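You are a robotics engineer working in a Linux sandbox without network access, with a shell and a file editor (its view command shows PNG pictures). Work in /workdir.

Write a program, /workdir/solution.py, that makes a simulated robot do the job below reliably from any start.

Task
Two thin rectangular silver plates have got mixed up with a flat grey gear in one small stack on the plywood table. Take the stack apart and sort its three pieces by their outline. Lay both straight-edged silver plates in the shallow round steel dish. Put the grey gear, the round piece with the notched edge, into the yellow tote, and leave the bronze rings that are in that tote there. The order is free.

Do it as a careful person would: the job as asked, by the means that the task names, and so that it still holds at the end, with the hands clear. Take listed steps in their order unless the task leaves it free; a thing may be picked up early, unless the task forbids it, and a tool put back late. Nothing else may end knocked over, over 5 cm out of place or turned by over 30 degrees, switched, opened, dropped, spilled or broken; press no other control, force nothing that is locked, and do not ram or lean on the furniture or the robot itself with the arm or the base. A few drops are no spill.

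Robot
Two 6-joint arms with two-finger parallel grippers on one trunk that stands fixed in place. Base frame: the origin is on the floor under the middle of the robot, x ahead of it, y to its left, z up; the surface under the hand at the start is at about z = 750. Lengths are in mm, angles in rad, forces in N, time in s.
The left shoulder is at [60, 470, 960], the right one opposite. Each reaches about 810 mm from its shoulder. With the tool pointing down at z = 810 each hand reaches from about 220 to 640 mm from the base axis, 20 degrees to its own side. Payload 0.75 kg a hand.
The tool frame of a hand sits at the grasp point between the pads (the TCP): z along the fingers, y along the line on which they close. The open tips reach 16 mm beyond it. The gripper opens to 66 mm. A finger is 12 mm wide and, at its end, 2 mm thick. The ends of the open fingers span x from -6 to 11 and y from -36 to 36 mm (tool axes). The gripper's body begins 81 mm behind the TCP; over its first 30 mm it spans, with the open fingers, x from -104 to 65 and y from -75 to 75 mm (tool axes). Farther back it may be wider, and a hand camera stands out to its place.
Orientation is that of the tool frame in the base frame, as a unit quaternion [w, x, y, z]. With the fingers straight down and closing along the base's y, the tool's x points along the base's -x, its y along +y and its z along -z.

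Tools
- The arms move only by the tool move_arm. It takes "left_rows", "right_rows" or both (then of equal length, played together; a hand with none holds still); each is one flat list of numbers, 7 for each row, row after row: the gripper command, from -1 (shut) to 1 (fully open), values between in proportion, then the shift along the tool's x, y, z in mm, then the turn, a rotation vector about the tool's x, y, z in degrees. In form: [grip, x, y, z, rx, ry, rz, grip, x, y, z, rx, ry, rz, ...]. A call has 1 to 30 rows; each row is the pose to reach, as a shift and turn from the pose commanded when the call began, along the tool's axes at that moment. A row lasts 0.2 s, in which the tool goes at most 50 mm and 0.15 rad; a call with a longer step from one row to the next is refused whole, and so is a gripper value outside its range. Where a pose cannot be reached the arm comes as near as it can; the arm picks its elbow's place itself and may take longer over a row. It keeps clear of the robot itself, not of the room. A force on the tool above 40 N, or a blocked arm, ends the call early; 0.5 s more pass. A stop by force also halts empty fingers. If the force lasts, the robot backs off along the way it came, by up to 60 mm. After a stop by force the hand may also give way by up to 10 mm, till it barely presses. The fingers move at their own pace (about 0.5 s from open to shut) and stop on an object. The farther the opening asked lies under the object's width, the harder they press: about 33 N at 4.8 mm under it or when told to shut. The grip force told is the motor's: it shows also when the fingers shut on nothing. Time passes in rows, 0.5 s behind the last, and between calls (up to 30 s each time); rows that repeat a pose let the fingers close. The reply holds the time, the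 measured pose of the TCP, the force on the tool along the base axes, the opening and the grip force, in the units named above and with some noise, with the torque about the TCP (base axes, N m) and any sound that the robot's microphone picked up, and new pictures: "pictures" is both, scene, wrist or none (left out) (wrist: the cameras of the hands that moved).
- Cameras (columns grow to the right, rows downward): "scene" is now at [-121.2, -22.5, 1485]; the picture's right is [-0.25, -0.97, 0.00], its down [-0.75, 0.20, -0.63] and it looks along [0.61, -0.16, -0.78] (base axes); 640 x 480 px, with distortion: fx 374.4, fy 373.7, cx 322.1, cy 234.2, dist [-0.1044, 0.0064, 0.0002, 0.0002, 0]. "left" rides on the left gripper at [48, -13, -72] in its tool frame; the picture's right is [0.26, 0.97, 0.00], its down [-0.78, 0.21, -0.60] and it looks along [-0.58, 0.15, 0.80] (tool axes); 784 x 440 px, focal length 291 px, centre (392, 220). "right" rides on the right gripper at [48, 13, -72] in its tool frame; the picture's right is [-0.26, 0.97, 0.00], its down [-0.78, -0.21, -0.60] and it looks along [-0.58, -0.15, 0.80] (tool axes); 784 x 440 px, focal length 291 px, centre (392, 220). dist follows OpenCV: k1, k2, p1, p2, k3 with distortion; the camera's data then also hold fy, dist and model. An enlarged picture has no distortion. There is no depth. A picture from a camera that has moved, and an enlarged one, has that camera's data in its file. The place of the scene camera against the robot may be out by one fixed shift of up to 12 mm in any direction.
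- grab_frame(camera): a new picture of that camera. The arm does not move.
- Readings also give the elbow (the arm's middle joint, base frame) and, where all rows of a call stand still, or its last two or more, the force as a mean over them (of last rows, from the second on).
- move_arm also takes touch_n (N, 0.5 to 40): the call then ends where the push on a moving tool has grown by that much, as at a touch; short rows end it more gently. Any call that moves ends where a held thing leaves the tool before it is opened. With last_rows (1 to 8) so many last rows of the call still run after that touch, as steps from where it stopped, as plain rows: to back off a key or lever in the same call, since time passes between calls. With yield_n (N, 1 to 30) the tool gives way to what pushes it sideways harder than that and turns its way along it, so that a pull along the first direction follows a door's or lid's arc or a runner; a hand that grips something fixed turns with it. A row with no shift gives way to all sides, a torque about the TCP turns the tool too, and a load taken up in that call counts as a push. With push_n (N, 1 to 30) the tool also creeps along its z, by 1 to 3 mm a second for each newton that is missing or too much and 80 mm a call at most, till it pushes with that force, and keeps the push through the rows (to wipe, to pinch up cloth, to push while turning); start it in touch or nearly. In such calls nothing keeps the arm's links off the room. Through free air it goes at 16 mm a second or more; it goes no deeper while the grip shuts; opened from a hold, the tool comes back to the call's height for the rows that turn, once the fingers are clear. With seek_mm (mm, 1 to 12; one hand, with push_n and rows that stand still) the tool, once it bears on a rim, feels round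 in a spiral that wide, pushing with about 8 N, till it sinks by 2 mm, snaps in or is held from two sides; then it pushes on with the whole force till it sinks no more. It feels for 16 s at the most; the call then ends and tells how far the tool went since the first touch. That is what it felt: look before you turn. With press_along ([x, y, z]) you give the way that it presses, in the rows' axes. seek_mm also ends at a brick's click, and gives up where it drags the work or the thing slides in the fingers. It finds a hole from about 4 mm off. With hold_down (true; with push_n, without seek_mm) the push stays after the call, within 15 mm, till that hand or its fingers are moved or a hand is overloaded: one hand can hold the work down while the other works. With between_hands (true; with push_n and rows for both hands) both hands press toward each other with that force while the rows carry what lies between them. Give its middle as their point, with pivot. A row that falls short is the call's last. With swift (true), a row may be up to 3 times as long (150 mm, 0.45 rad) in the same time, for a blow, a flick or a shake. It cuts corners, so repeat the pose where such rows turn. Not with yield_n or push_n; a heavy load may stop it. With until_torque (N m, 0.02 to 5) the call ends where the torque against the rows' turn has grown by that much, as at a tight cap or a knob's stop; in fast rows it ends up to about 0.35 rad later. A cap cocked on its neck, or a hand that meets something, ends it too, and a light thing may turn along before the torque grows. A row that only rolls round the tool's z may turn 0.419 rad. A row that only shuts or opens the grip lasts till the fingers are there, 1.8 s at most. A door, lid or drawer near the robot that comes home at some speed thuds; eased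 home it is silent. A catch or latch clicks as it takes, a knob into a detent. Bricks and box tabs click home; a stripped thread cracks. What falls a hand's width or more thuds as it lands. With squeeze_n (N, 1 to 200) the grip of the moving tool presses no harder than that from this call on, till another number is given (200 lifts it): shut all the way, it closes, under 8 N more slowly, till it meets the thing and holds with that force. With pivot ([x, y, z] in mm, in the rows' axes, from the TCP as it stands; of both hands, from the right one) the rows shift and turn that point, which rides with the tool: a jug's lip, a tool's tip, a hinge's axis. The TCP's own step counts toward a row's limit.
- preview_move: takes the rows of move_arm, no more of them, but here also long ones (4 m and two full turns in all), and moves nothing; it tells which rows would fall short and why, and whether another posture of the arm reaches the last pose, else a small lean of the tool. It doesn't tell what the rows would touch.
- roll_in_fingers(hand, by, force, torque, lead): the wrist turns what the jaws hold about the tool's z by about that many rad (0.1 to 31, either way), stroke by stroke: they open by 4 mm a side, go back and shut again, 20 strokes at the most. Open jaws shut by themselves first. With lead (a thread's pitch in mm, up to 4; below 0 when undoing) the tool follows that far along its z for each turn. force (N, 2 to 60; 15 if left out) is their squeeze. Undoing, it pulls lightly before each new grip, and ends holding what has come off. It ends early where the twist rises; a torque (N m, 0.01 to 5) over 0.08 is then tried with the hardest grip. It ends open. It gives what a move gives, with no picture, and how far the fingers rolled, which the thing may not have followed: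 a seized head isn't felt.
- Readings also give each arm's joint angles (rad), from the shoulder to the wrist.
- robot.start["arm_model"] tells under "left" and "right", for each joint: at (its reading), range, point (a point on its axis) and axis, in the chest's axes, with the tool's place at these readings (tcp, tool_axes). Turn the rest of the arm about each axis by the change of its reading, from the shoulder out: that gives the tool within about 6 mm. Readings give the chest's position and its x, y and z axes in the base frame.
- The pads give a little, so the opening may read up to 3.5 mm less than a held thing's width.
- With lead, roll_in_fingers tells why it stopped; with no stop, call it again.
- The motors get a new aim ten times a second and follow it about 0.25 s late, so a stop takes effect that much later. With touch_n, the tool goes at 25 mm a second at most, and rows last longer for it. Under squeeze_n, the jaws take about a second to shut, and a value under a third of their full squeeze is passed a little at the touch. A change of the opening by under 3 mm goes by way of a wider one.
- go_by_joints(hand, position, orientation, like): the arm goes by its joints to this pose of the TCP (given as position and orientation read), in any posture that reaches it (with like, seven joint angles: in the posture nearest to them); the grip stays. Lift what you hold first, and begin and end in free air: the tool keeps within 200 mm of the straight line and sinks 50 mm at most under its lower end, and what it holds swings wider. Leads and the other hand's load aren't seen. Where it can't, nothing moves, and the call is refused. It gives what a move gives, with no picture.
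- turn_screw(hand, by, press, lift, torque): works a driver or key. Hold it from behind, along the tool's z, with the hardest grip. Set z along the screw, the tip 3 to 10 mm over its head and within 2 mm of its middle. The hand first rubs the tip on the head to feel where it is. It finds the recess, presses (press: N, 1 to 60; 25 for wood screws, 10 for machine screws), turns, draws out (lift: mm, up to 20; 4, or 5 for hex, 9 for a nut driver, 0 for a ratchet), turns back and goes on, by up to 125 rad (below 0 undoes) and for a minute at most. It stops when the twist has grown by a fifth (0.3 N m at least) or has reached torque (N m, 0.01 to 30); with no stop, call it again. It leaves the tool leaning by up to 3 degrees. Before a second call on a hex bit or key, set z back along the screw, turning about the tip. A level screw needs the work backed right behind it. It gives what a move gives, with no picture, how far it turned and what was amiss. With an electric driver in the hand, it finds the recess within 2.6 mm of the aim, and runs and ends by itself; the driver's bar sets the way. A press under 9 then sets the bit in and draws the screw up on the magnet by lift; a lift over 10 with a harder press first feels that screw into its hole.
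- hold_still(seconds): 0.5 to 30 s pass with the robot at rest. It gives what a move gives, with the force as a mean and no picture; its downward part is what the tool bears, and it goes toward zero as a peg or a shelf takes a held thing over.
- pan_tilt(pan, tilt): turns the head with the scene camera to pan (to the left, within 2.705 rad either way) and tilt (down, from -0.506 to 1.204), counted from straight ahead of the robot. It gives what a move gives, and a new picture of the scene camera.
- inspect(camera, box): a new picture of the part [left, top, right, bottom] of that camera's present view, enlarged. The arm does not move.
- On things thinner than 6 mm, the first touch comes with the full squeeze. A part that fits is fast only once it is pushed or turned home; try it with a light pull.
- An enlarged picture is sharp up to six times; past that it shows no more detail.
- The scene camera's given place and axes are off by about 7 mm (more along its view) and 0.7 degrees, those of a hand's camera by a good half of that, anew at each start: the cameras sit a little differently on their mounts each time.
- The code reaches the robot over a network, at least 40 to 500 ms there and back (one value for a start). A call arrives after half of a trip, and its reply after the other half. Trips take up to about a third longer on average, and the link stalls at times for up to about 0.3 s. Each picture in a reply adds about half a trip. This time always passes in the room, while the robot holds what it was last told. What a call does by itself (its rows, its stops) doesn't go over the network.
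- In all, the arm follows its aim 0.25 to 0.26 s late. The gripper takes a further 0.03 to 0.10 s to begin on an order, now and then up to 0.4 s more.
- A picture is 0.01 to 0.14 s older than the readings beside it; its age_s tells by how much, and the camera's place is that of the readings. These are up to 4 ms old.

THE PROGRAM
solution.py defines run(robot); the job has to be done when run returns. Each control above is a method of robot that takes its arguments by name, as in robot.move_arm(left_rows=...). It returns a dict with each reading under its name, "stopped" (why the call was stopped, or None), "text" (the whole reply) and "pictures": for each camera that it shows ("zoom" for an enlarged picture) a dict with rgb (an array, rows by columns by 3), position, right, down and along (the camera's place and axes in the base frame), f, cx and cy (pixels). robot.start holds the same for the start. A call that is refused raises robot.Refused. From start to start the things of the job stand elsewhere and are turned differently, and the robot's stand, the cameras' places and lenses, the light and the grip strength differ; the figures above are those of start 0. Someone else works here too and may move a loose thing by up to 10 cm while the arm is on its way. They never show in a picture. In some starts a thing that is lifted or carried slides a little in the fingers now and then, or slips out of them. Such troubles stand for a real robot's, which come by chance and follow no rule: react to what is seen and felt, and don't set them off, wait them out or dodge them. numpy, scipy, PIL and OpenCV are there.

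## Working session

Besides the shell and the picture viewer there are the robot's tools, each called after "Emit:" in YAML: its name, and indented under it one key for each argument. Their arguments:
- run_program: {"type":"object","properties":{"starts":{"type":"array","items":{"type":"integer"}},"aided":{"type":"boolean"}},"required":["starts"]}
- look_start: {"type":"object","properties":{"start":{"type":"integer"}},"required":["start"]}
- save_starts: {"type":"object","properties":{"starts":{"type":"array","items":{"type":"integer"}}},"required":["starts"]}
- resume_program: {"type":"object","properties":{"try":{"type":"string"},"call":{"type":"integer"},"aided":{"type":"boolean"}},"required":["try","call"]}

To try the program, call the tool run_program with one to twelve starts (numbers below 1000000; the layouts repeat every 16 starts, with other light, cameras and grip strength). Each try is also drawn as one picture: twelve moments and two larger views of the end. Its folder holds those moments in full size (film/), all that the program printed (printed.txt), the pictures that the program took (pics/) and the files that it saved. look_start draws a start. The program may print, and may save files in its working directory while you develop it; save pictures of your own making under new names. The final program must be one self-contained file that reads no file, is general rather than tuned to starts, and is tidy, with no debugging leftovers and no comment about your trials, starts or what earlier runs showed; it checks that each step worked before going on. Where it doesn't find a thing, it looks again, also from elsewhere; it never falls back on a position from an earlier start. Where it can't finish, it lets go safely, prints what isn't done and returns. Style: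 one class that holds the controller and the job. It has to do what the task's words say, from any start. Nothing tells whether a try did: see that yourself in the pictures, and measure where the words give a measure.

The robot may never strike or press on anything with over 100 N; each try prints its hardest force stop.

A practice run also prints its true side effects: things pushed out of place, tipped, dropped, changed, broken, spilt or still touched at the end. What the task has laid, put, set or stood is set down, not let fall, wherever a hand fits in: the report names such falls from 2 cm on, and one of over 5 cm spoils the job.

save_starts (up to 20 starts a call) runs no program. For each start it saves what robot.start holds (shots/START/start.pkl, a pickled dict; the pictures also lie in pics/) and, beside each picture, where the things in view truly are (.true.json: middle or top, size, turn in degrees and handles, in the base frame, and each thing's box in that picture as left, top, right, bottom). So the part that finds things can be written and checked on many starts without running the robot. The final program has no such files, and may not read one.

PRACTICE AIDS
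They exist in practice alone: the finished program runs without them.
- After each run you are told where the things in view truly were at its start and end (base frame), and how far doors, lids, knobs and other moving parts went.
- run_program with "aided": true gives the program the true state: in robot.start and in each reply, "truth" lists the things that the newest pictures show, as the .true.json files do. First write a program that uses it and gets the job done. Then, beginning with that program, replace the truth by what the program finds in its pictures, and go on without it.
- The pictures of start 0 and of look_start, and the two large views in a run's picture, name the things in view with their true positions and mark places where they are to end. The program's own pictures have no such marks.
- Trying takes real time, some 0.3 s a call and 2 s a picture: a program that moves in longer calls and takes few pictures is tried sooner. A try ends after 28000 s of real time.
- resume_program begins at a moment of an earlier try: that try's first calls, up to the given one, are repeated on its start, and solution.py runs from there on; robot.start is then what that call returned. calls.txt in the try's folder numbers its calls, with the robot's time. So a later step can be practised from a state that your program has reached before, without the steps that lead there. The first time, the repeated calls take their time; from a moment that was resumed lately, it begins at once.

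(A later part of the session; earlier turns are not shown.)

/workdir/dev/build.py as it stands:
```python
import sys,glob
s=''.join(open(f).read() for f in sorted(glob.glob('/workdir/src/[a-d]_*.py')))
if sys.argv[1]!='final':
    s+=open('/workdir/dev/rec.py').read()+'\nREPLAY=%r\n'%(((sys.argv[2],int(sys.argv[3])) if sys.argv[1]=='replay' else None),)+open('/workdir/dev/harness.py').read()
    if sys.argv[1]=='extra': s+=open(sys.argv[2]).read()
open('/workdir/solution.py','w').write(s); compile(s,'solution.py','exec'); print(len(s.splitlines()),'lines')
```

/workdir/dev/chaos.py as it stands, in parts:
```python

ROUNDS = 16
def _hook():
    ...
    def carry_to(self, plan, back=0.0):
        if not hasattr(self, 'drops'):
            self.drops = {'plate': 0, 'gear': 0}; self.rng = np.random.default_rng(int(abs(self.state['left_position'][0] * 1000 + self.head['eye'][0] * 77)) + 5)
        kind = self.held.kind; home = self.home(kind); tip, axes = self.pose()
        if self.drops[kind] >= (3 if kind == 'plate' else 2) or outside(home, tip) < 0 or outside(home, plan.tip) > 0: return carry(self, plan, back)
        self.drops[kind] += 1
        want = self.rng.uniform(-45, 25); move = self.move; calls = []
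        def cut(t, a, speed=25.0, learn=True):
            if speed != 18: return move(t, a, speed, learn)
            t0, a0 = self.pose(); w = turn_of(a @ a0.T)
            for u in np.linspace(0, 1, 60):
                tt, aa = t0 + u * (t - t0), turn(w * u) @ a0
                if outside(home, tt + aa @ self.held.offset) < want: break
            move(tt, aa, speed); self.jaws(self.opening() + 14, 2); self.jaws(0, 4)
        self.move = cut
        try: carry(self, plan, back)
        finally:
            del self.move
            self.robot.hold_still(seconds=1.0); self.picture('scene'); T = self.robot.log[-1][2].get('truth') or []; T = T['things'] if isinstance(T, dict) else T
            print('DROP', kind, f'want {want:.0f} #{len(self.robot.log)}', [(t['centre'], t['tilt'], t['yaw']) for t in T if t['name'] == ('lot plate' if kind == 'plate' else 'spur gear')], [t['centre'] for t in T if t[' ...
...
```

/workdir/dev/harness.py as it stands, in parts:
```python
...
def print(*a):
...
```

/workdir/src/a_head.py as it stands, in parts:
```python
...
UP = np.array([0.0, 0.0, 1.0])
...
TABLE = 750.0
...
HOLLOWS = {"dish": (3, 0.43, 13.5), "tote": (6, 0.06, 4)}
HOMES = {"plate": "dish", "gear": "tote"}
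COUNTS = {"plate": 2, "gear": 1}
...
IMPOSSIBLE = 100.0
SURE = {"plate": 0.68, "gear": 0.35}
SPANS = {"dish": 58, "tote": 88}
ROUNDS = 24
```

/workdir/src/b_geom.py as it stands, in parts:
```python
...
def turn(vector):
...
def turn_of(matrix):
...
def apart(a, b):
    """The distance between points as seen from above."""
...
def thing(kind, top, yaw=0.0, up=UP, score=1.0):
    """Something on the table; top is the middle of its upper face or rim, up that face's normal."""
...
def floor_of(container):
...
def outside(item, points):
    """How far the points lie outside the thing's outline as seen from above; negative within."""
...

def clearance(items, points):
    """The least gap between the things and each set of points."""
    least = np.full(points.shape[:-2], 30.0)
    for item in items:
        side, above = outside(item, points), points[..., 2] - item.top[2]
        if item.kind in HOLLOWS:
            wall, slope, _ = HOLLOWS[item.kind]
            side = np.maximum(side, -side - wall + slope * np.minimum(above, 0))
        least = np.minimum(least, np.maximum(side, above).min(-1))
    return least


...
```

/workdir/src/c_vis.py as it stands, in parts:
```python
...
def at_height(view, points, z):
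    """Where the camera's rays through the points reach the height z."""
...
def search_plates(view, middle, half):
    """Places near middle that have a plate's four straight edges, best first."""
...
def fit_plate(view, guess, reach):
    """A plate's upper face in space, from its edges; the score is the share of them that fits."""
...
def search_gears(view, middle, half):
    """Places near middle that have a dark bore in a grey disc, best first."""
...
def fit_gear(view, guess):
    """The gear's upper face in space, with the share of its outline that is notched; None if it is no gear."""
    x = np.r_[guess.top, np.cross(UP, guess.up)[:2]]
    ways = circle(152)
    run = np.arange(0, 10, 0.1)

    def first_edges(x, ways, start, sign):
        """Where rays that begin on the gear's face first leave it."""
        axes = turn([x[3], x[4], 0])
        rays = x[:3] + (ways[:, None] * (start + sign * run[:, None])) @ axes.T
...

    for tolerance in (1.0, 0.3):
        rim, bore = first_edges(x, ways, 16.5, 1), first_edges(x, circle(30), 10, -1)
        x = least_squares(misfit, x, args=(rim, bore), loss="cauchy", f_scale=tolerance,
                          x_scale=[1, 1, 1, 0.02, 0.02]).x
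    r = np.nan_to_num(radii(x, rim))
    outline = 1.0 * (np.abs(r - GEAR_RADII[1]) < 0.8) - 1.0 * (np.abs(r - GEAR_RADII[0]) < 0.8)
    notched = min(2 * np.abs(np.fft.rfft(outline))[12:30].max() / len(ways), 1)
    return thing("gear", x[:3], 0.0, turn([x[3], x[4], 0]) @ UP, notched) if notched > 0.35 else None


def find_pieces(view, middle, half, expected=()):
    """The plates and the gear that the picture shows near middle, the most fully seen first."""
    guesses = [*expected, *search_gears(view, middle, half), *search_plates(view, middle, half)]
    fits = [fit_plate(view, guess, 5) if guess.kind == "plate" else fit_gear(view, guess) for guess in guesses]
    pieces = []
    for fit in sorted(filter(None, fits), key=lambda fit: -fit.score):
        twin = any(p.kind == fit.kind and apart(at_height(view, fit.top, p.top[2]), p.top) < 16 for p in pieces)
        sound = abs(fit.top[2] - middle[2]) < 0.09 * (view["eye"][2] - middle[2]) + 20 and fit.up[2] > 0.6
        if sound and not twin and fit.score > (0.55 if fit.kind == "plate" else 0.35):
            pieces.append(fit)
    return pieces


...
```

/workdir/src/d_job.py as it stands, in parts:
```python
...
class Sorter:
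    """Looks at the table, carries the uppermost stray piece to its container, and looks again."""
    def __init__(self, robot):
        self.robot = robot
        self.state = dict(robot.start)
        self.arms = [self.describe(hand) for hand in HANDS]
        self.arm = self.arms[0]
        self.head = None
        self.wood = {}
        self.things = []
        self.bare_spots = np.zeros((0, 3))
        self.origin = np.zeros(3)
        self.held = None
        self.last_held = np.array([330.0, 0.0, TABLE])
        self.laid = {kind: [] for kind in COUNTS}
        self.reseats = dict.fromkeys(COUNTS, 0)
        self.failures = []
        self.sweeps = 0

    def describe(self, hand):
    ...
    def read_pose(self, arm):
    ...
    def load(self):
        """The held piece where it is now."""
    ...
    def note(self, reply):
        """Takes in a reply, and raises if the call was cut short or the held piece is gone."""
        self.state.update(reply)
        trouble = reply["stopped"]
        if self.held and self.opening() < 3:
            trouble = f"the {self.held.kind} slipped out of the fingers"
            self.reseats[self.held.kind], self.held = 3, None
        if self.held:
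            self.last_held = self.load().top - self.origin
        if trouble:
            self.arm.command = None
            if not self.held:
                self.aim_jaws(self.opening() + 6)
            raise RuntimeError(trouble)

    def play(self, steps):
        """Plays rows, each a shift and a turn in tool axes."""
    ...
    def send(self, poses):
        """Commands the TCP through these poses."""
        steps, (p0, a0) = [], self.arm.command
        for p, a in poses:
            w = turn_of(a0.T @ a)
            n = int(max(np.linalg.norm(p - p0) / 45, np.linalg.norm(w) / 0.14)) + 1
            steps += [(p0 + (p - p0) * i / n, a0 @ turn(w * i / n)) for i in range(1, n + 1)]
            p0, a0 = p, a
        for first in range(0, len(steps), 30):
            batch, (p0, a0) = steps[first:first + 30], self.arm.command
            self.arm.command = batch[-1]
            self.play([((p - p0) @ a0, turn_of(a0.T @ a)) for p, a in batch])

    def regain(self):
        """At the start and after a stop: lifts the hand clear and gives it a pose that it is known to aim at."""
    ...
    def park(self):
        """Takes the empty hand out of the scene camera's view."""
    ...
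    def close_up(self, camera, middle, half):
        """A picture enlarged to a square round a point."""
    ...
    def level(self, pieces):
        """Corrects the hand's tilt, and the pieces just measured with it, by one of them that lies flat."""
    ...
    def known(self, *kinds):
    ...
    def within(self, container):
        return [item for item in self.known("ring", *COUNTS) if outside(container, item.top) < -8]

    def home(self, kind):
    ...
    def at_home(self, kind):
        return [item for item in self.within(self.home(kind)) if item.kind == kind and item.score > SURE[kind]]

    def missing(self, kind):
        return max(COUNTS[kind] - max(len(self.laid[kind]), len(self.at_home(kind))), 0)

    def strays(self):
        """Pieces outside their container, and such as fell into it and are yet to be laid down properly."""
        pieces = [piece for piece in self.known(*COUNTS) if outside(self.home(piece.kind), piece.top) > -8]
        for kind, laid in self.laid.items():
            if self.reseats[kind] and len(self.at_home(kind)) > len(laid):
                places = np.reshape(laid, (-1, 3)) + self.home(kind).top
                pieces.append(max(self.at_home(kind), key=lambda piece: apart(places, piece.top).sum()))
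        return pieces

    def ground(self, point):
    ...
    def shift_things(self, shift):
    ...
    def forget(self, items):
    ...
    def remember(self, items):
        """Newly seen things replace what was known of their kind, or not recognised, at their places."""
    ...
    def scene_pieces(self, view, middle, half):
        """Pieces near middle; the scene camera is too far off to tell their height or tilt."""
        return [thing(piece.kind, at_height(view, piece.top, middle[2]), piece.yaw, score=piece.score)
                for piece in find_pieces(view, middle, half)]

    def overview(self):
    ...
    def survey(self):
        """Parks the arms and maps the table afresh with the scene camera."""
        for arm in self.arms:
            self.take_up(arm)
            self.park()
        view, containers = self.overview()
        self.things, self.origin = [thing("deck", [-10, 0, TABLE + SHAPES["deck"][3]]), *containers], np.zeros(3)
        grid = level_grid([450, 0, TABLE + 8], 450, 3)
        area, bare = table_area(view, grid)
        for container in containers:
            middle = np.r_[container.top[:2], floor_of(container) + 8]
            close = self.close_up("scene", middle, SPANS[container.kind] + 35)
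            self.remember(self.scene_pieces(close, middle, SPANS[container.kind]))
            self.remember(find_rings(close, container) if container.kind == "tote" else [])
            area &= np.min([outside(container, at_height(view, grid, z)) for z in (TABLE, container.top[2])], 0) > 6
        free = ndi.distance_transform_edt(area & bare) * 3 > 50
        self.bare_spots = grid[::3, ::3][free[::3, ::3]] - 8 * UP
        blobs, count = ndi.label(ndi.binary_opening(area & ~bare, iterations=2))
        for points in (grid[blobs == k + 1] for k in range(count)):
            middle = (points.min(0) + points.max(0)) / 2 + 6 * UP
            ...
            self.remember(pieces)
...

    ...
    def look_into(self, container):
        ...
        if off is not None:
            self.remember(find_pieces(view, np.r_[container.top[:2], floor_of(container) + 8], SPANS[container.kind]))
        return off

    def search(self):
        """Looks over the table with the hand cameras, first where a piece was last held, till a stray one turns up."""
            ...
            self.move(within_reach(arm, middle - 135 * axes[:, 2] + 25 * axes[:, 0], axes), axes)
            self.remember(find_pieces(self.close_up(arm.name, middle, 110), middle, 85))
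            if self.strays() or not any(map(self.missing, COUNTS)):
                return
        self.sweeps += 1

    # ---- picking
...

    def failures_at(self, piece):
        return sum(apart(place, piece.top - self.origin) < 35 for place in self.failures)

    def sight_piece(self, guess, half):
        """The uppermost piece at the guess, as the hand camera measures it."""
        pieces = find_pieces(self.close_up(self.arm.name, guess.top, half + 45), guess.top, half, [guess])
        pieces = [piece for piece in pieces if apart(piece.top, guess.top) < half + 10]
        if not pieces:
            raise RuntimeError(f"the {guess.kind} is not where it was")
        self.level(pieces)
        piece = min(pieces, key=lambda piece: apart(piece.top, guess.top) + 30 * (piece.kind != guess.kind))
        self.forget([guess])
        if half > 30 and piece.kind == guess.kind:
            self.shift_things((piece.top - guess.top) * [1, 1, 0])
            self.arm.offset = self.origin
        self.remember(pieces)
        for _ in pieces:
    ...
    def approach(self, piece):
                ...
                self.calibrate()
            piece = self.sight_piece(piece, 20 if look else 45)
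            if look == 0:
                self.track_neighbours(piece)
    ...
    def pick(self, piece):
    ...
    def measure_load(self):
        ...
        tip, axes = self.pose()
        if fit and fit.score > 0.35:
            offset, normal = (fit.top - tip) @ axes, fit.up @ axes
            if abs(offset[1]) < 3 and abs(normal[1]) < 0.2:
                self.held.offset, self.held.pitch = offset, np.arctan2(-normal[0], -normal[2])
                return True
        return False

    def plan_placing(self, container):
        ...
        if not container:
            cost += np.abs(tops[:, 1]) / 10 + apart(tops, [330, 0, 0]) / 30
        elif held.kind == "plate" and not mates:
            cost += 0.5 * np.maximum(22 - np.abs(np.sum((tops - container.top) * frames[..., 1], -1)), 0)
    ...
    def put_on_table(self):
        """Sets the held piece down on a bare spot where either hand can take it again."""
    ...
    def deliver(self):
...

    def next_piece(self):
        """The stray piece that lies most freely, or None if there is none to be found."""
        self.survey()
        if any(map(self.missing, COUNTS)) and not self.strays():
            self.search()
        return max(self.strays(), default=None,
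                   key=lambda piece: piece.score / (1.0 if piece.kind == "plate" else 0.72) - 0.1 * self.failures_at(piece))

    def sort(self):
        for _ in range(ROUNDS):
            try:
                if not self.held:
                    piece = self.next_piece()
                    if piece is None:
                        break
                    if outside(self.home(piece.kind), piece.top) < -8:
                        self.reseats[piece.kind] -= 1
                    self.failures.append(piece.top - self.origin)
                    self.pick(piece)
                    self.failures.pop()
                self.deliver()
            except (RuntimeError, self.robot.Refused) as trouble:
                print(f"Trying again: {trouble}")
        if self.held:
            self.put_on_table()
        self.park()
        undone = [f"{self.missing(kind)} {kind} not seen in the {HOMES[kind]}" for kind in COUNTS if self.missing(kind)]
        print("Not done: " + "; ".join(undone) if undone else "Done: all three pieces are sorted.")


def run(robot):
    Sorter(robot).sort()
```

```bash
cd /workdir; cp -r src src_013; python3 - <<'E'
import re
def sub(path, pairs):
    s=open(path).read()
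    for a,b in pairs:
        assert s.count(a)==1,(path,a,s.count(a))
        s=s.replace(a,b)
    open(path,'w').write(s)

sub('src/a_head.py',[('''ROUNDS = 24
''','''ROUNDS = 20
TRIES = 4
''')])

sub('src/c_vis.py',[('''def find_pieces(view, middle, half, expected=()):
    """The plates and the gear that the picture shows near middle, the most fully seen first."""
    guesses = [*expected, *search_gears(view, middle, half), *search_plates(view, middle, half)]
    fits = [fit_plate(view, guess, 5) if guess.kind == "plate" else fit_gear(view, guess) for guess in guesses]
    pieces = []
    for fit in sorted(filter(None, fits), key=lambda fit: -fit.score):
        twin = any(p.kind == fit.kind and apart(at_height(view, fit.top, p.top[2]), p.top) < 16 for p in pieces)
        sound = abs(fit.top[2] - middle[2]) < 0.09 * (view["eye"][2] - middle[2]) + 20 and fit.up[2] > 0.6
        if sound and not twin and fit.score > (0.55 if fit.kind == "plate" else 0.35):
            pieces.append(fit)
    return pieces
''','''def fit_piece(view, guess):
    """The piece that the picture shows at a guess, or None if nothing there fits well."""
    fit = fit_plate(view, guess, 5) if guess.kind == "plate" else fit_gear(view, guess)
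    leeway = 0.09 * (view["eye"][2] - guess.top[2]) + 20
    if fit and fit.score > FAIR[fit.kind] and fit.up[2] > 0.6 and abs(fit.top[2] - guess.top[2]) < leeway:
        return fit
    return None


def find_pieces(view, middles, half, expected=()):
    """The plates and the gear that the picture shows near any of the middles, the most fully seen first."""
    guesses = list(expected)
    for middle in middles:
        guesses += search_gears(view, middle, half) + search_plates(view, middle, half)
    pieces = []
    for fit in sorted(filter(None, (fit_piece(view, guess) for guess in guesses)), key=lambda fit: -fit.score):
        if not any(p.kind == fit.kind and apart(at_height(view, fit.top, p.top[2]), p.top) < 16 for p in pieces):
            pieces.append(fit)
    return pieces
'''),
('''    """The gear's upper face in space, with the share of its outline that is notched; None if it is no gear."""''',
 '''    """The gear's upper face in space; the score is the share of its outline that is notched."""'''),
('''    return thing("gear", x[:3], 0.0, turn([x[3], x[4], 0]) @ UP, notched) if notched > 0.35 else None''',
 '''    return thing("gear", x[:3], 0.0, turn([x[3], x[4], 0]) @ UP, notched)''')])
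sub('src/a_head.py',[('''SURE = {''','''FAIR = {"plate": 0.55, "gear": 0.35}
SURE = {''')])

sub('src/d_job.py',[
('''        self.last_held = np.array([330.0, 0.0, TABLE])
        self.laid = {kind: [] for kind in COUNTS}
        self.reseats = dict.fromkeys(COUNTS, 0)
        self.failures = []
        self.sweeps = 0
''','''        self.last_held = np.mean([self.read_pose(arm)[0] for arm in self.arms], 0)
        self.laid = {kind: [] for kind in COUNTS}
        self.fallen = set()
        self.failures = []
'''),
('''            self.reseats[self.held.kind], self.held = 3, None
''','''            self.fallen.add(self.held.kind)
            self.held = None
'''),
('''            self.arm.command = batch[-1]
            self.play([((p - p0) @ a0, turn_of(a0.T @ a)) for p, a in batch])
''','''            self.play([((p - p0) @ a0, turn_of(a0.T @ a)) for p, a in batch])
            self.arm.command = batch[-1]
'''),
('''        return [item for item in self.known("ring", *COUNTS) if outside(container, item.top) < -8]
''','''        return [item for item in self.known("ring", *COUNTS) if holds(container, item)]
'''),
('''        return [item for item in self.within(self.home(kind)) if item.kind == kind and item.score > SURE[kind]]

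    def missing(self, kind):
        return max(COUNTS[kind] - max(len(self.laid[kind]), len(self.at_home(kind))), 0)

    def strays(self):
        """Pieces outside their container, and such as fell into it and are yet to be laid down properly."""
        pieces = [piece for piece in self.known(*COUNTS) if outside(self.home(piece.kind), piece.top) > -8]
        for kind, laid in self.laid.items():
            if self.reseats[kind] and len(self.at_home(kind)) > len(laid):
                places = np.reshape(laid, (-1, 3)) + self.home(kind).top
                pieces.append(max(self.at_home(kind), key=lambda piece: apart(places, piece.top).sum()))
        return pieces
''','''        return [piece for piece in self.known(kind) if piece.score > SURE[kind] and holds(self.home(kind), piece)]

    def missing(self, kind):
        """How many pieces are not known to be in their container; after a fall only those laid there count."""
        seen_there = 0 if kind in self.fallen else len(self.at_home(kind))
        return max(COUNTS[kind] - max(len(self.laid[kind]), seen_there), 0)

    def strays(self):
        """Pieces outside their container, and such as fell into it and are yet to be laid down properly."""
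        pieces = []
        for kind, laid in self.laid.items():
            inside = self.at_home(kind)
            if len(inside) < COUNTS[kind] or self.missing(kind):
                pieces += [piece for piece in self.known(kind) if not holds(self.home(kind), piece)]
            if self.missing(kind) and kind in self.fallen and len(inside) > len(laid):
                places = np.reshape(laid, (-1, 3)) + self.home(kind).top
                pieces.append(max(inside, key=lambda piece: apart(places, piece.top).sum()))
        return pieces

    def failures_at(self, piece):
        return sum(apart(place, piece.top - self.origin) < 35 for place in self.failures)

    def candidates(self):
        return [piece for piece in self.strays() if self.failures_at(piece) < TRIES]
'''),
('''                for piece in find_pieces(view, middle, half)]
''','''                for piece in find_pieces(view, [middle], half)]

    def hand_pieces(self, middle, half, expected=()):
        """Pieces near middle as the hand camera measures them; one that has fallen may rest on a rim."""
        rims = [np.r_[middle[:2], container.top[2] + 8] for container in self.known(*HOLLOWS)
                if self.fallen and abs(outside(container, middle)) < half + 20]
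        return find_pieces(self.close_up(self.arm.name, middle, half + 45), [middle, *rims], half + 10 * len(rims), expected)
'''),
('''            self.remember(find_pieces(view, np.r_[container.top[:2], floor_of(container) + 8], SPANS[container.kind]))
''','''            middle = np.r_[container.top[:2], floor_of(container) + 8]
            self.remember(find_pieces(view, [middle], SPANS[container.kind]))
'''),
('''            self.remember(find_pieces(self.close_up(arm.name, middle, 110), middle, 85))
            if self.strays() or not any(map(self.missing, COUNTS)):
                return
        self.sweeps += 1
''','''            self.remember(self.hand_pieces(middle, 85))
            if self.candidates() or not any(map(self.missing, COUNTS)):
                return
'''),
('''    def failures_at(self, piece):
        return sum(apart(place, piece.top - self.origin) < 35 for place in self.failures)

    def sight_piece(self, guess, half):
        """The uppermost piece at the guess, as the hand camera measures it."""
        pieces = find_pieces(self.close_up(self.arm.name, guess.top, half + 45), guess.top, half, [guess])
        pieces = [piece for piece in pieces if apart(piece.top, guess.top) < half + 10]
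        if not pieces:
            raise RuntimeError(f"the {guess.kind} is not where it was")
        self.level(pieces)
        piece = min(pieces, key=lambda piece: apart(piece.top, guess.top) + 30 * (piece.kind != guess.kind))
        self.forget([guess])
        if half > 30 and piece.kind == guess.kind:
            self.shift_things((piece.top - guess.top) * [1, 1, 0])
            self.arm.offset = self.origin
''','''    def sight_piece(self, guess, first):
        """The uppermost piece at the guess, as the hand camera measures it; a first look also aligns the map."""
        half = 45 if first else 20

        def error(piece):
            return piece.top - (at_height(self.head, guess.top, piece.top[2]) if first else guess.top)

        pieces = [piece for piece in self.hand_pieces(guess.top, half, [guess]) if apart(error(piece), 0) < half + 10]
        if not pieces:
            raise RuntimeError(f"the {guess.kind} is not where it was")
        self.level(pieces)
        piece = min(pieces, key=lambda piece: apart(error(piece), 0) + 30 * (piece.kind != guess.kind))
        self.forget([guess])
        if first and piece.kind == guess.kind and apart(self.origin + error(piece), 0) < 32:
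            self.shift_things(error(piece))
            self.arm.offset = self.origin
'''),
('''            piece = self.sight_piece(piece, 20 if look else 45)
''','''            piece = self.sight_piece(piece, look == 0)
'''),
('''        if fit and fit.score > 0.35:
            offset, normal = (fit.top - tip) @ axes, fit.up @ axes
            if abs(offset[1]) < 3 and abs(normal[1]) < 0.2:
                self.held.offset, self.held.pitch = offset, np.arctan2(-normal[0], -normal[2])
                return True
        return False
''','''        if fit and fit.score > 0.35:
            offset, normal = (fit.top - tip) @ axes, fit.up @ axes
            if abs(offset[1]) < 3 and abs(normal[1]) < 0.2:
                self.held.offset, self.held.pitch = offset, np.arctan2(-normal[0], -normal[2])
'''),
('''            cost += np.abs(tops[:, 1]) / 10 + apart(tops, [330, 0, 0]) / 30
''','''            cost += np.max([apart(tops, other.shoulder) for other in self.arms], 0) / 10
'''),
])
s=open('src/d_job.py').read()
i=s.index('    def next_piece(self):')
s=s[:i]+'''    def next_piece(self):
        """The stray piece that lies most freely, or None if there is none to be found."""
        self.survey()
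        if any(map(self.missing, COUNTS)) and not self.candidates():
            self.search()
        pieces = self.candidates()
        if not pieces and self.missing("plate") and not self.dish_checked:
            pieces, self.dish_checked = self.at_home("plate"), True
        return max(pieces, default=None,
                   key=lambda piece: piece.score / FULL[piece.kind] - 0.1 * self.failures_at(piece))

    def sort_one(self):
        """Takes one piece a step nearer to its place; tells whether there was any to take."""
        if not self.held:
            piece = self.next_piece()
            if piece is None:
                return False
            self.failures.append(piece.top - self.origin)
            self.pick(piece)
            self.failures.pop()
            kind = self.held.kind
            if holds(self.home(kind), self.load()) and len(self.known(kind)) + 1 < COUNTS[kind]:
                self.put_on_table()
                return True
        self.deliver()
        return True

    def let_go(self):
        """Sets down what is still held and takes the hand away; tells whether that worked."""
        if self.held:
            self.put_on_table()
        self.park()
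        return True

    def attempt(self, step):
        """Runs a step and returns its result, or None if it ran into trouble."""
        try:
            return step()
        except (RuntimeError, ValueError, self.robot.Refused) as trouble:
            print(f"Trying again: {trouble}")
            return None

    def sort(self):
        for _ in range(ROUNDS):
            if self.attempt(self.sort_one) is False:
                break
        clear = any(self.attempt(self.let_go) for _ in range(TRIES))
        undone = [] if clear else ["the hand is not clear"]
        for kind in COUNTS:
            count = max(self.missing(kind), sum(piece.kind == kind for piece in self.strays()))
            if count:
                undone.append(f"{count} {kind} not seen laid in the {HOMES[kind]}")
        print("Not done: " + "; ".join(undone) if undone else "Done: all three pieces are sorted.")


def run(robot):
    Sorter(robot).sort()
'''
s=s.replace('''        self.failures = []
''','''        self.failures = []
        self.dish_checked = False
''')
open('src/d_job.py','w').write(s)
sub('src/a_head.py',[('''SPANS =''','''FULL = {"plate": 1.0, "gear": 0.72}
SPANS =''')])
sub('src/b_geom.py',[('''def clearance(items, points):''','''def holds(container, item):
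    return outside(container, item.top) < -8 and item.top[2] < container.top[2] - 2


def clearance(items, points):''')])
E
grep -n "find_pieces\|fit_gear" -r src dev/*.py | cut -c1-140
```

```text
src/d_job.py:294:                for piece in find_pieces(view, [middle], half)]
src/d_job.py:300:        return find_pieces(self.close_up(self.arm.name, middle, half + 45), [middle, *rims], half + 10 * len(rims), expecte
src/d_job.py:373:            self.remember(find_pieces(view, [middle], SPANS[container.kind]))
src/d_job.py:504:        fit = fit_plate(view, guess, 4) if guess.kind == "plate" else fit_gear(view, guess)
src/c_vis.py:230:def fit_gear(view, guess):
src/c_vis.py:268:    fit = fit_plate(view, guess, 5) if guess.kind == "plate" else fit_gear(view, guess)
src/c_vis.py:275:def find_pieces(view, middles, half, expected=()):
dev/t10.py:9:        F=find_pieces(v,np.r_[q['centre'][:2],z],70)
dev/t12.py:2:v,T=view_at('011_start10',66); print(find_pieces(v,np.array([418.5,-136.5,764]),30))
dev/t13.py:11:            ps=[p for p in find_pieces(v,top,25) if p.kind==NM[th['name']] and p.score>0.7]
dev/t7.py:6:    S=search_plates(v,c,40); F=[fit_plate(v,s,5) for s in S[:2]]; G=search_gears(v,c,40); H=[fit_gear(v,g) for g in G]
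dev/t9.py:7:        held=fit_plate(v,g,3) if pk=='plate' else fit_gear(v,g)
```

```bash
cd /workdir; sed -i "s/(3 if kind == 'plate' else 2)/(2 if kind == 'plate' else 1)/; s/uniform(-45, 25)/uniform(-40, 15)/; s/^ROUNDS = 16/ROUNDS = 14/" dev/chaos.py; python3 dev/build.py extra dev/chaos.py; python3 -m pyflakes solution.py 2>&1 | head; cat > dev/tr.sh <<'E'
#!/bin/bash
# tr.sh run [from] [to]
grep -av ' move \| jaws \|plan_grasp\|overview\|plan_placing\|regain\|calibrate\|track_n\|feel_down\|measure_load' /workdir/runs/$1/trace.txt | sed 's/<dish[^>]*>, <tote[^>]*>, //; s/, <other[^>]*>//g; s/droop.* all/all/; s/  */ /g' | cut -c1-${W:-230} | sed -n "${2:-1},${3:-\$}p"
E
chmod +x dev/tr.sh
```

```text
1369 lines
python3.13: No module named pyflakes
```

Emit:
run_program:
  starts: [0,2,3,4,6,7,8,12]
  aided: true

```text
start 0: the program ran to its end; ended at 488 s after 285 calls; force stops 0; side effects: none; picture: runs/014_start0/film.png
truly, at the start (base frame, mm): lot plate middle [290.0, -50.0, 769.0], turned 0.0 degrees; steel parts dish middle [430.0, 30.0, 771.0], turned 0.0 degrees; spur gear middle [290.0, -50.0, 761.0], turned 0.0 degrees; odd parts tote middle [498.0, -182.0, 775.0], turned -147.0 degrees; lot plate middle [290.0, -50.0, 752.0], turned 0.0 degrees; bronze bush middle [468.0, -201.0, 760.0], turned -152.0 degrees; bronze bush middle [438.0, -156.0, 760.0], turned -160.0 degrees; bronze bush middle [503.0, -245.0, 760.0], turned -162.0 degrees; bronze bush middle [490.0, -117.0, 760.0], turned -127.0 degrees; bronze bush middle [527.0, -163.0, 760.0], turned -170.0 degrees; bronze bush middle [555.0, -213.0, 760.0], turned -123.0 degrees; coil bobbin middle [550.0, 180.0, 768.0], turned 0.0 degrees
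truly, at the end (base frame, mm): lot plate middle [434.0, 6.0, 766.0], turned 8.0 degrees; steel parts dish middle [431.0, 28.0, 771.0], turned 1.0 degrees; spur gear middle [524.0, -202.0, 760.0], turned 52.0 degrees; odd parts tote middle [498.0, -182.0, 775.0], turned -147.0 degrees; lot plate middle [429.0, 51.0, 766.0], turned 10.0 degrees; bronze bush middle [503.0, -245.0, 760.0], turned -162.0 degrees; bronze bush middle [468.0, -201.0, 760.0], turned -152.0 degrees; bronze bush middle [438.0, -156.0, 760.0], turned -160.0 degrees
Done: all three pieces are sorted.

start 2: the program ran to its end; ended at 390 s after 225 calls; force stops 0; side effects: spur part was dropped, not set down; spur gear was let fall 5 cm into its place; picture: runs/014_start2/film.png
truly, at the start (base frame, mm): lot plate middle [340.0, 50.0, 769.0], turned 0.0 degrees; steel parts dish middle [448.0, 232.0, 771.0], turned 58.0 degrees; spur gear middle [340.0, 50.0, 761.0], turned 0.0 degrees; odd parts tote middle [576.0, -73.0, 775.0], turned 114.0 degrees; lot plate middle [340.0, 50.0, 752.0], turned 0.0 degrees; bronze bush middle [513.0, -67.0, 760.0], turned 99.0 degrees; bronze bush middle [536.0, -124.0, 760.0], turned 137.0 degrees; bronze bush middle [562.0, -41.0, 760.0], turned 108.0 degrees; bronze bush middle [590.0, -105.0, 760.0], turned 91.0 degrees; bronze bush middle [612.0, -19.0, 760.0], turned 101.0 degrees; bronze bush middle [641.0, -76.0, 760.0], turned 134.0 degrees; coil bobbin middle [600.0, 280.0, 768.0], turned 0.0 degrees
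truly, at the end (base frame, mm): lot plate middle [429.0, 222.0, 766.0], turned -56.0 degrees; steel parts dish middle [453.0, 235.0, 771.0], turned 60.0 degrees; spur gear middle [526.0, -45.0, 768.0], turned 6.0 degrees; odd parts tote middle [576.0, -73.0, 775.0], turned 114.0 degrees; lot plate middle [471.0, 244.0, 766.0], turned -59.0 degrees
Not done: 1 gear not seen laid in the tote

start 3: the program ran to its end; ended at 867 s after 387 calls; force stops 0; side effects: none; picture: runs/014_start3/film.png
truly, at the start (base frame, mm): lot plate middle [290.0, 50.0, 769.0], turned 0.0 degrees; steel parts dish middle [353.0, 234.0, 771.0], turned -40.0 degrees; spur gear middle [290.0, 50.0, 761.0], turned 0.0 degrees; odd parts tote middle [560.0, -20.0, 775.0], turned 144.0 degrees; lot plate middle [290.0, 50.0, 752.0], turned 0.0 degrees; coil bobbin middle [550.0, 280.0, 768.0], turned 0.0 degrees; bronze bush middle [503.0, -47.0, 760.0], turned 129.0 degrees; bronze bush middle [563.0, 45.0, 760.0], turned 131.0 degrees; bronze bush middle [531.0, 1.0, 760.0], turned 139.0 degrees; bronze bush middle [551.0, -84.0, 760.0], turned 168.0 degrees; bronze bush middle [618.0, 10.0, 760.0], turned 164.0 degrees; bronze bush middle [588.0, -40.0, 760.0], turned 121.0 degrees
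truly, at the end (base frame, mm): lot plate middle [336.0, 211.0, 766.0], turned -44.0 degrees; steel parts dish middle [352.0, 233.0, 771.0], turned -41.0 degrees; spur gear middle [545.0, -34.0, 760.0], turned 85.0 degrees; odd parts tote middle [560.0, -20.0, 775.0], turned 144.0 degrees; lot plate middle [371.0, 243.0, 766.0], turned 137.0 degrees; coil bobbin middle [550.0, 280.0, 768.0], turned 0.0 degrees
Not done: 1 plate not seen laid in the dish

start 4: the program ran to its end; ended at 726 s after 374 calls; force stops 0; side effects: none; picture: runs/014_start4/film.png
truly, at the start (base frame, mm): lot plate middle [290.0, 50.0, 769.0], turned 0.0 degrees; steel parts dish middle [382.0, 265.0, 771.0], turned -169.0 degrees; spur gear middle [290.0, 50.0, 761.0], turned 0.0 degrees; odd parts tote middle [370.0, -117.0, 775.0], turned -163.0 degrees; lot plate middle [290.0, 50.0, 752.0], turned 0.0 degrees; bronze bush middle [320.0, -75.0, 760.0], turned -176.0 degrees; bronze bush middle [336.0, -127.0, 760.0], turned -168.0 degrees; coil bobbin middle [550.0, 280.0, 768.0], turned 0.0 degrees; bronze bush middle [380.0, -53.0, 760.0], turned -143.0 degrees; bronze bush middle [403.0, -107.0, 760.0], turned 175.0 degrees; bronze bush middle [357.0, -178.0, 760.0], turned -178.0 degrees; bronze bush middle [416.0, -162.0, 760.0], turned -139.0 degrees
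truly, at the end (base frame, mm): lot plate middle [380.0, 243.0, 766.0], turned -17.0 degrees; steel parts dish middle [382.0, 265.0, 771.0], turned -169.0 degrees; spur gear middle [366.0, -100.0, 760.0], turned 64.0 degrees; odd parts tote middle [377.0, -127.0, 775.0], turned -160.0 degrees; lot plate middle [376.0, 244.0, 771.0], turned -16.0 degrees; bronze bush middle [366.0, -189.0, 760.0], turned -175.0 degrees; bronze bush middle [343.0, -138.0, 760.0], turned -166.0 degrees; bronze bush middle [425.0, -170.0, 760.0], turned -136.0 degrees; coil bobbin middle [550.0, 280.0, 768.0], turned 0.0 degrees
Not done: 1 plate not seen laid in the dish

start 6: the program ran to its end; ended at 1031 s after 507 calls; force stops 0; side effects: spur part was dropped, not set down; spur gear was let fall 5 cm into its place; picture: runs/014_start6/film.png
truly, at the start (base frame, mm): lot plate middle [340.0, -50.0, 769.0], turned 0.0 degrees; steel parts dish middle [440.0, 95.0, 771.0], turned 123.0 degrees; spur gear middle [340.0, -50.0, 761.0], turned 0.0 degrees; odd parts tote middle [442.0, -244.0, 775.0], turned -163.0 degrees; lot plate middle [340.0, -50.0, 752.0], turned 0.0 degrees; bronze bush middle [392.0, -202.0, 760.0], turned -176.0 degrees; bronze bush middle [408.0, -254.0, 760.0], turned -169.0 degrees; bronze bush middle [453.0, -180.0, 760.0], turned -143.0 degrees; bronze bush middle [475.0, -234.0, 760.0], turned 174.0 degrees; bronze bush middle [429.0, -305.0, 760.0], turned -178.0 degrees; bronze bush middle [488.0, -290.0, 760.0], turned -139.0 degrees; coil bobbin middle [600.0, 180.0, 768.0], turned 0.0 degrees
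truly, at the end (base frame, mm): lot plate middle [438.0, 91.0, 766.0], turned -16.0 degrees; steel parts dish middle [440.0, 95.0, 771.0], turned 123.0 degrees; spur gear middle [414.0, -184.0, 767.0], turned 12.0 degrees; odd parts tote middle [442.0, -244.0, 775.0], turned -163.0 degrees; lot plate middle [436.0, 95.0, 771.0], turned -19.0 degrees; bronze bush middle [429.0, -305.0, 760.0], turned -178.0 degrees; bronze bush middle [408.0, -254.0, 760.0], turned -169.0 degrees; bronze bush middle [392.0, -202.0, 760.0], turned -176.0 degrees; bronze bush middle [488.0, -290.0, 760.0], turned -139.0 degrees; bronze bush middle [475.0, -234.0, 760.0], turned 174.0 degrees; bronze bush middle [453.0, -180.0, 760.0], turned -143.0 degrees
Not done: 1 plate not seen laid in the dish; 1 gear not seen laid in the tote

start 7: the program ran to its end; ended at 540 s after 329 calls; force stops 0; side effects: none; picture: runs/014_start7/film.png
truly, at the start (base frame, mm): lot plate middle [290.0, -50.0, 769.0], turned 0.0 degrees; steel parts dish middle [347.0, 113.0, 771.0], turned -150.0 degrees; spur gear middle [290.0, -50.0, 761.0], turned 0.0 degrees; odd parts tote middle [570.0, -205.0, 775.0], turned -29.0 degrees; lot plate middle [290.0, -50.0, 752.0], turned 0.0 degrees; bronze bush middle [517.0, -242.0, 760.0], turned -9.0 degrees; bronze bush middle [540.0, -188.0, 760.0], turned -52.0 degrees; bronze bush middle [574.0, -270.0, 760.0], turned -42.0 degrees; coil bobbin middle [550.0, 180.0, 768.0], turned 0.0 degrees; bronze bush middle [571.0, -140.0, 760.0], turned -5.0 degrees; bronze bush middle [601.0, -222.0, 760.0], turned -34.0 degrees; bronze bush middle [623.0, -171.0, 760.0], turned -44.0 degrees
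truly, at the end (base frame, mm): lot plate middle [352.0, 128.0, 766.0], turned -9.0 degrees; steel parts dish middle [347.0, 115.0, 771.0], turned -151.0 degrees; spur gear middle [574.0, -183.0, 760.0], turned 180.0 degrees; odd parts tote middle [570.0, -205.0, 775.0], turned -29.0 degrees; lot plate middle [344.0, 88.0, 766.0], turned -10.0 degrees; bronze bush middle [517.0, -242.0, 760.0], turned -9.0 degrees
Done: all three pieces are sorted.

start 8: the program ran to its end; ended at 558 s after 261 calls; force stops 3, the hardest at 40 N; side effects: none; picture: runs/014_start8/film.png
truly, at the start (base frame, mm): lot plate middle [290.0, 50.0, 769.0], turned 0.0 degrees; steel parts dish middle [415.0, 164.0, 771.0], turned 85.0 degrees; spur gear middle [290.0, 50.0, 761.0], turned 0.0 degrees; odd parts tote middle [565.0, -97.0, 775.0], turned -46.0 degrees; lot plate middle [290.0, 50.0, 752.0], turned 0.0 degrees; bronze bush middle [503.0, -116.0, 760.0], turned -26.0 degrees; bronze bush middle [541.0, -72.0, 760.0], turned -69.0 degrees; bronze bush middle [549.0, -160.0, 760.0], turned -60.0 degrees; bronze bush middle [585.0, -35.0, 760.0], turned -23.0 degrees; bronze bush middle [589.0, -123.0, 760.0], turned -52.0 degrees; bronze bush middle [626.0, -81.0, 760.0], turned -61.0 degrees; coil bobbin middle [550.0, 280.0, 768.0], turned 0.0 degrees
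truly, at the end (base frame, mm): lot plate middle [399.0, 143.0, 766.0], turned -36.0 degrees; steel parts dish middle [415.0, 164.0, 771.0], turned 86.0 degrees; spur gear middle [538.0, -114.0, 760.0], turned -26.0 degrees; odd parts tote middle [565.0, -97.0, 775.0], turned -46.0 degrees; lot plate middle [428.0, 176.0, 766.0], turned -42.0 degrees; coil bobbin middle [550.0, 280.0, 768.0], turned 0.0 degrees
Done: all three pieces are sorted.

start 12: the program ran to its end; ended at 842 s after 432 calls; force stops 0; side effects: spur part was dropped, not set down; spur gear was let fall 5 cm into its place; picture: runs/014_start12/film.png
truly, at the start (base frame, mm): lot plate middle [340.0, 50.0, 769.0], turned 0.0 degrees; steel parts dish middle [516.0, 142.0, 771.0], turned 82.0 degrees; spur gear middle [340.0, 50.0, 761.0], turned 0.0 degrees; odd parts tote middle [452.0, -123.0, 775.0], turned -17.0 degrees; lot plate middle [340.0, 50.0, 752.0], turned 0.0 degrees; bronze bush middle [407.0, -170.0, 760.0], turned 3.0 degrees; bronze bush middle [419.0, -113.0, 760.0], turned -40.0 degrees; bronze bush middle [439.0, -59.0, 760.0], turned 7.0 degrees; bronze bush middle [470.0, -186.0, 760.0], turned -30.0 degrees; bronze bush middle [486.0, -133.0, 760.0], turned -23.0 degrees; coil bobbin middle [600.0, 280.0, 768.0], turned 0.0 degrees; bronze bush middle [497.0, -79.0, 760.0], turned -32.0 degrees
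truly, at the end (base frame, mm): lot plate middle [521.0, 164.0, 766.0], turned -14.0 degrees; steel parts dish middle [516.0, 142.0, 771.0], turned 82.0 degrees; spur gear middle [443.0, -51.0, 767.0], turned 122.0 degrees; odd parts tote middle [452.0, -123.0, 775.0], turned -17.0 degrees; lot plate middle [512.0, 118.0, 766.0], turned -12.0 degrees; bronze bush middle [407.0, -170.0, 760.0], turned 3.0 degrees; bronze bush middle [470.0, -186.0, 760.0], turned -30.0 degrees
Not done: 1 gear not seen laid in the tote
```

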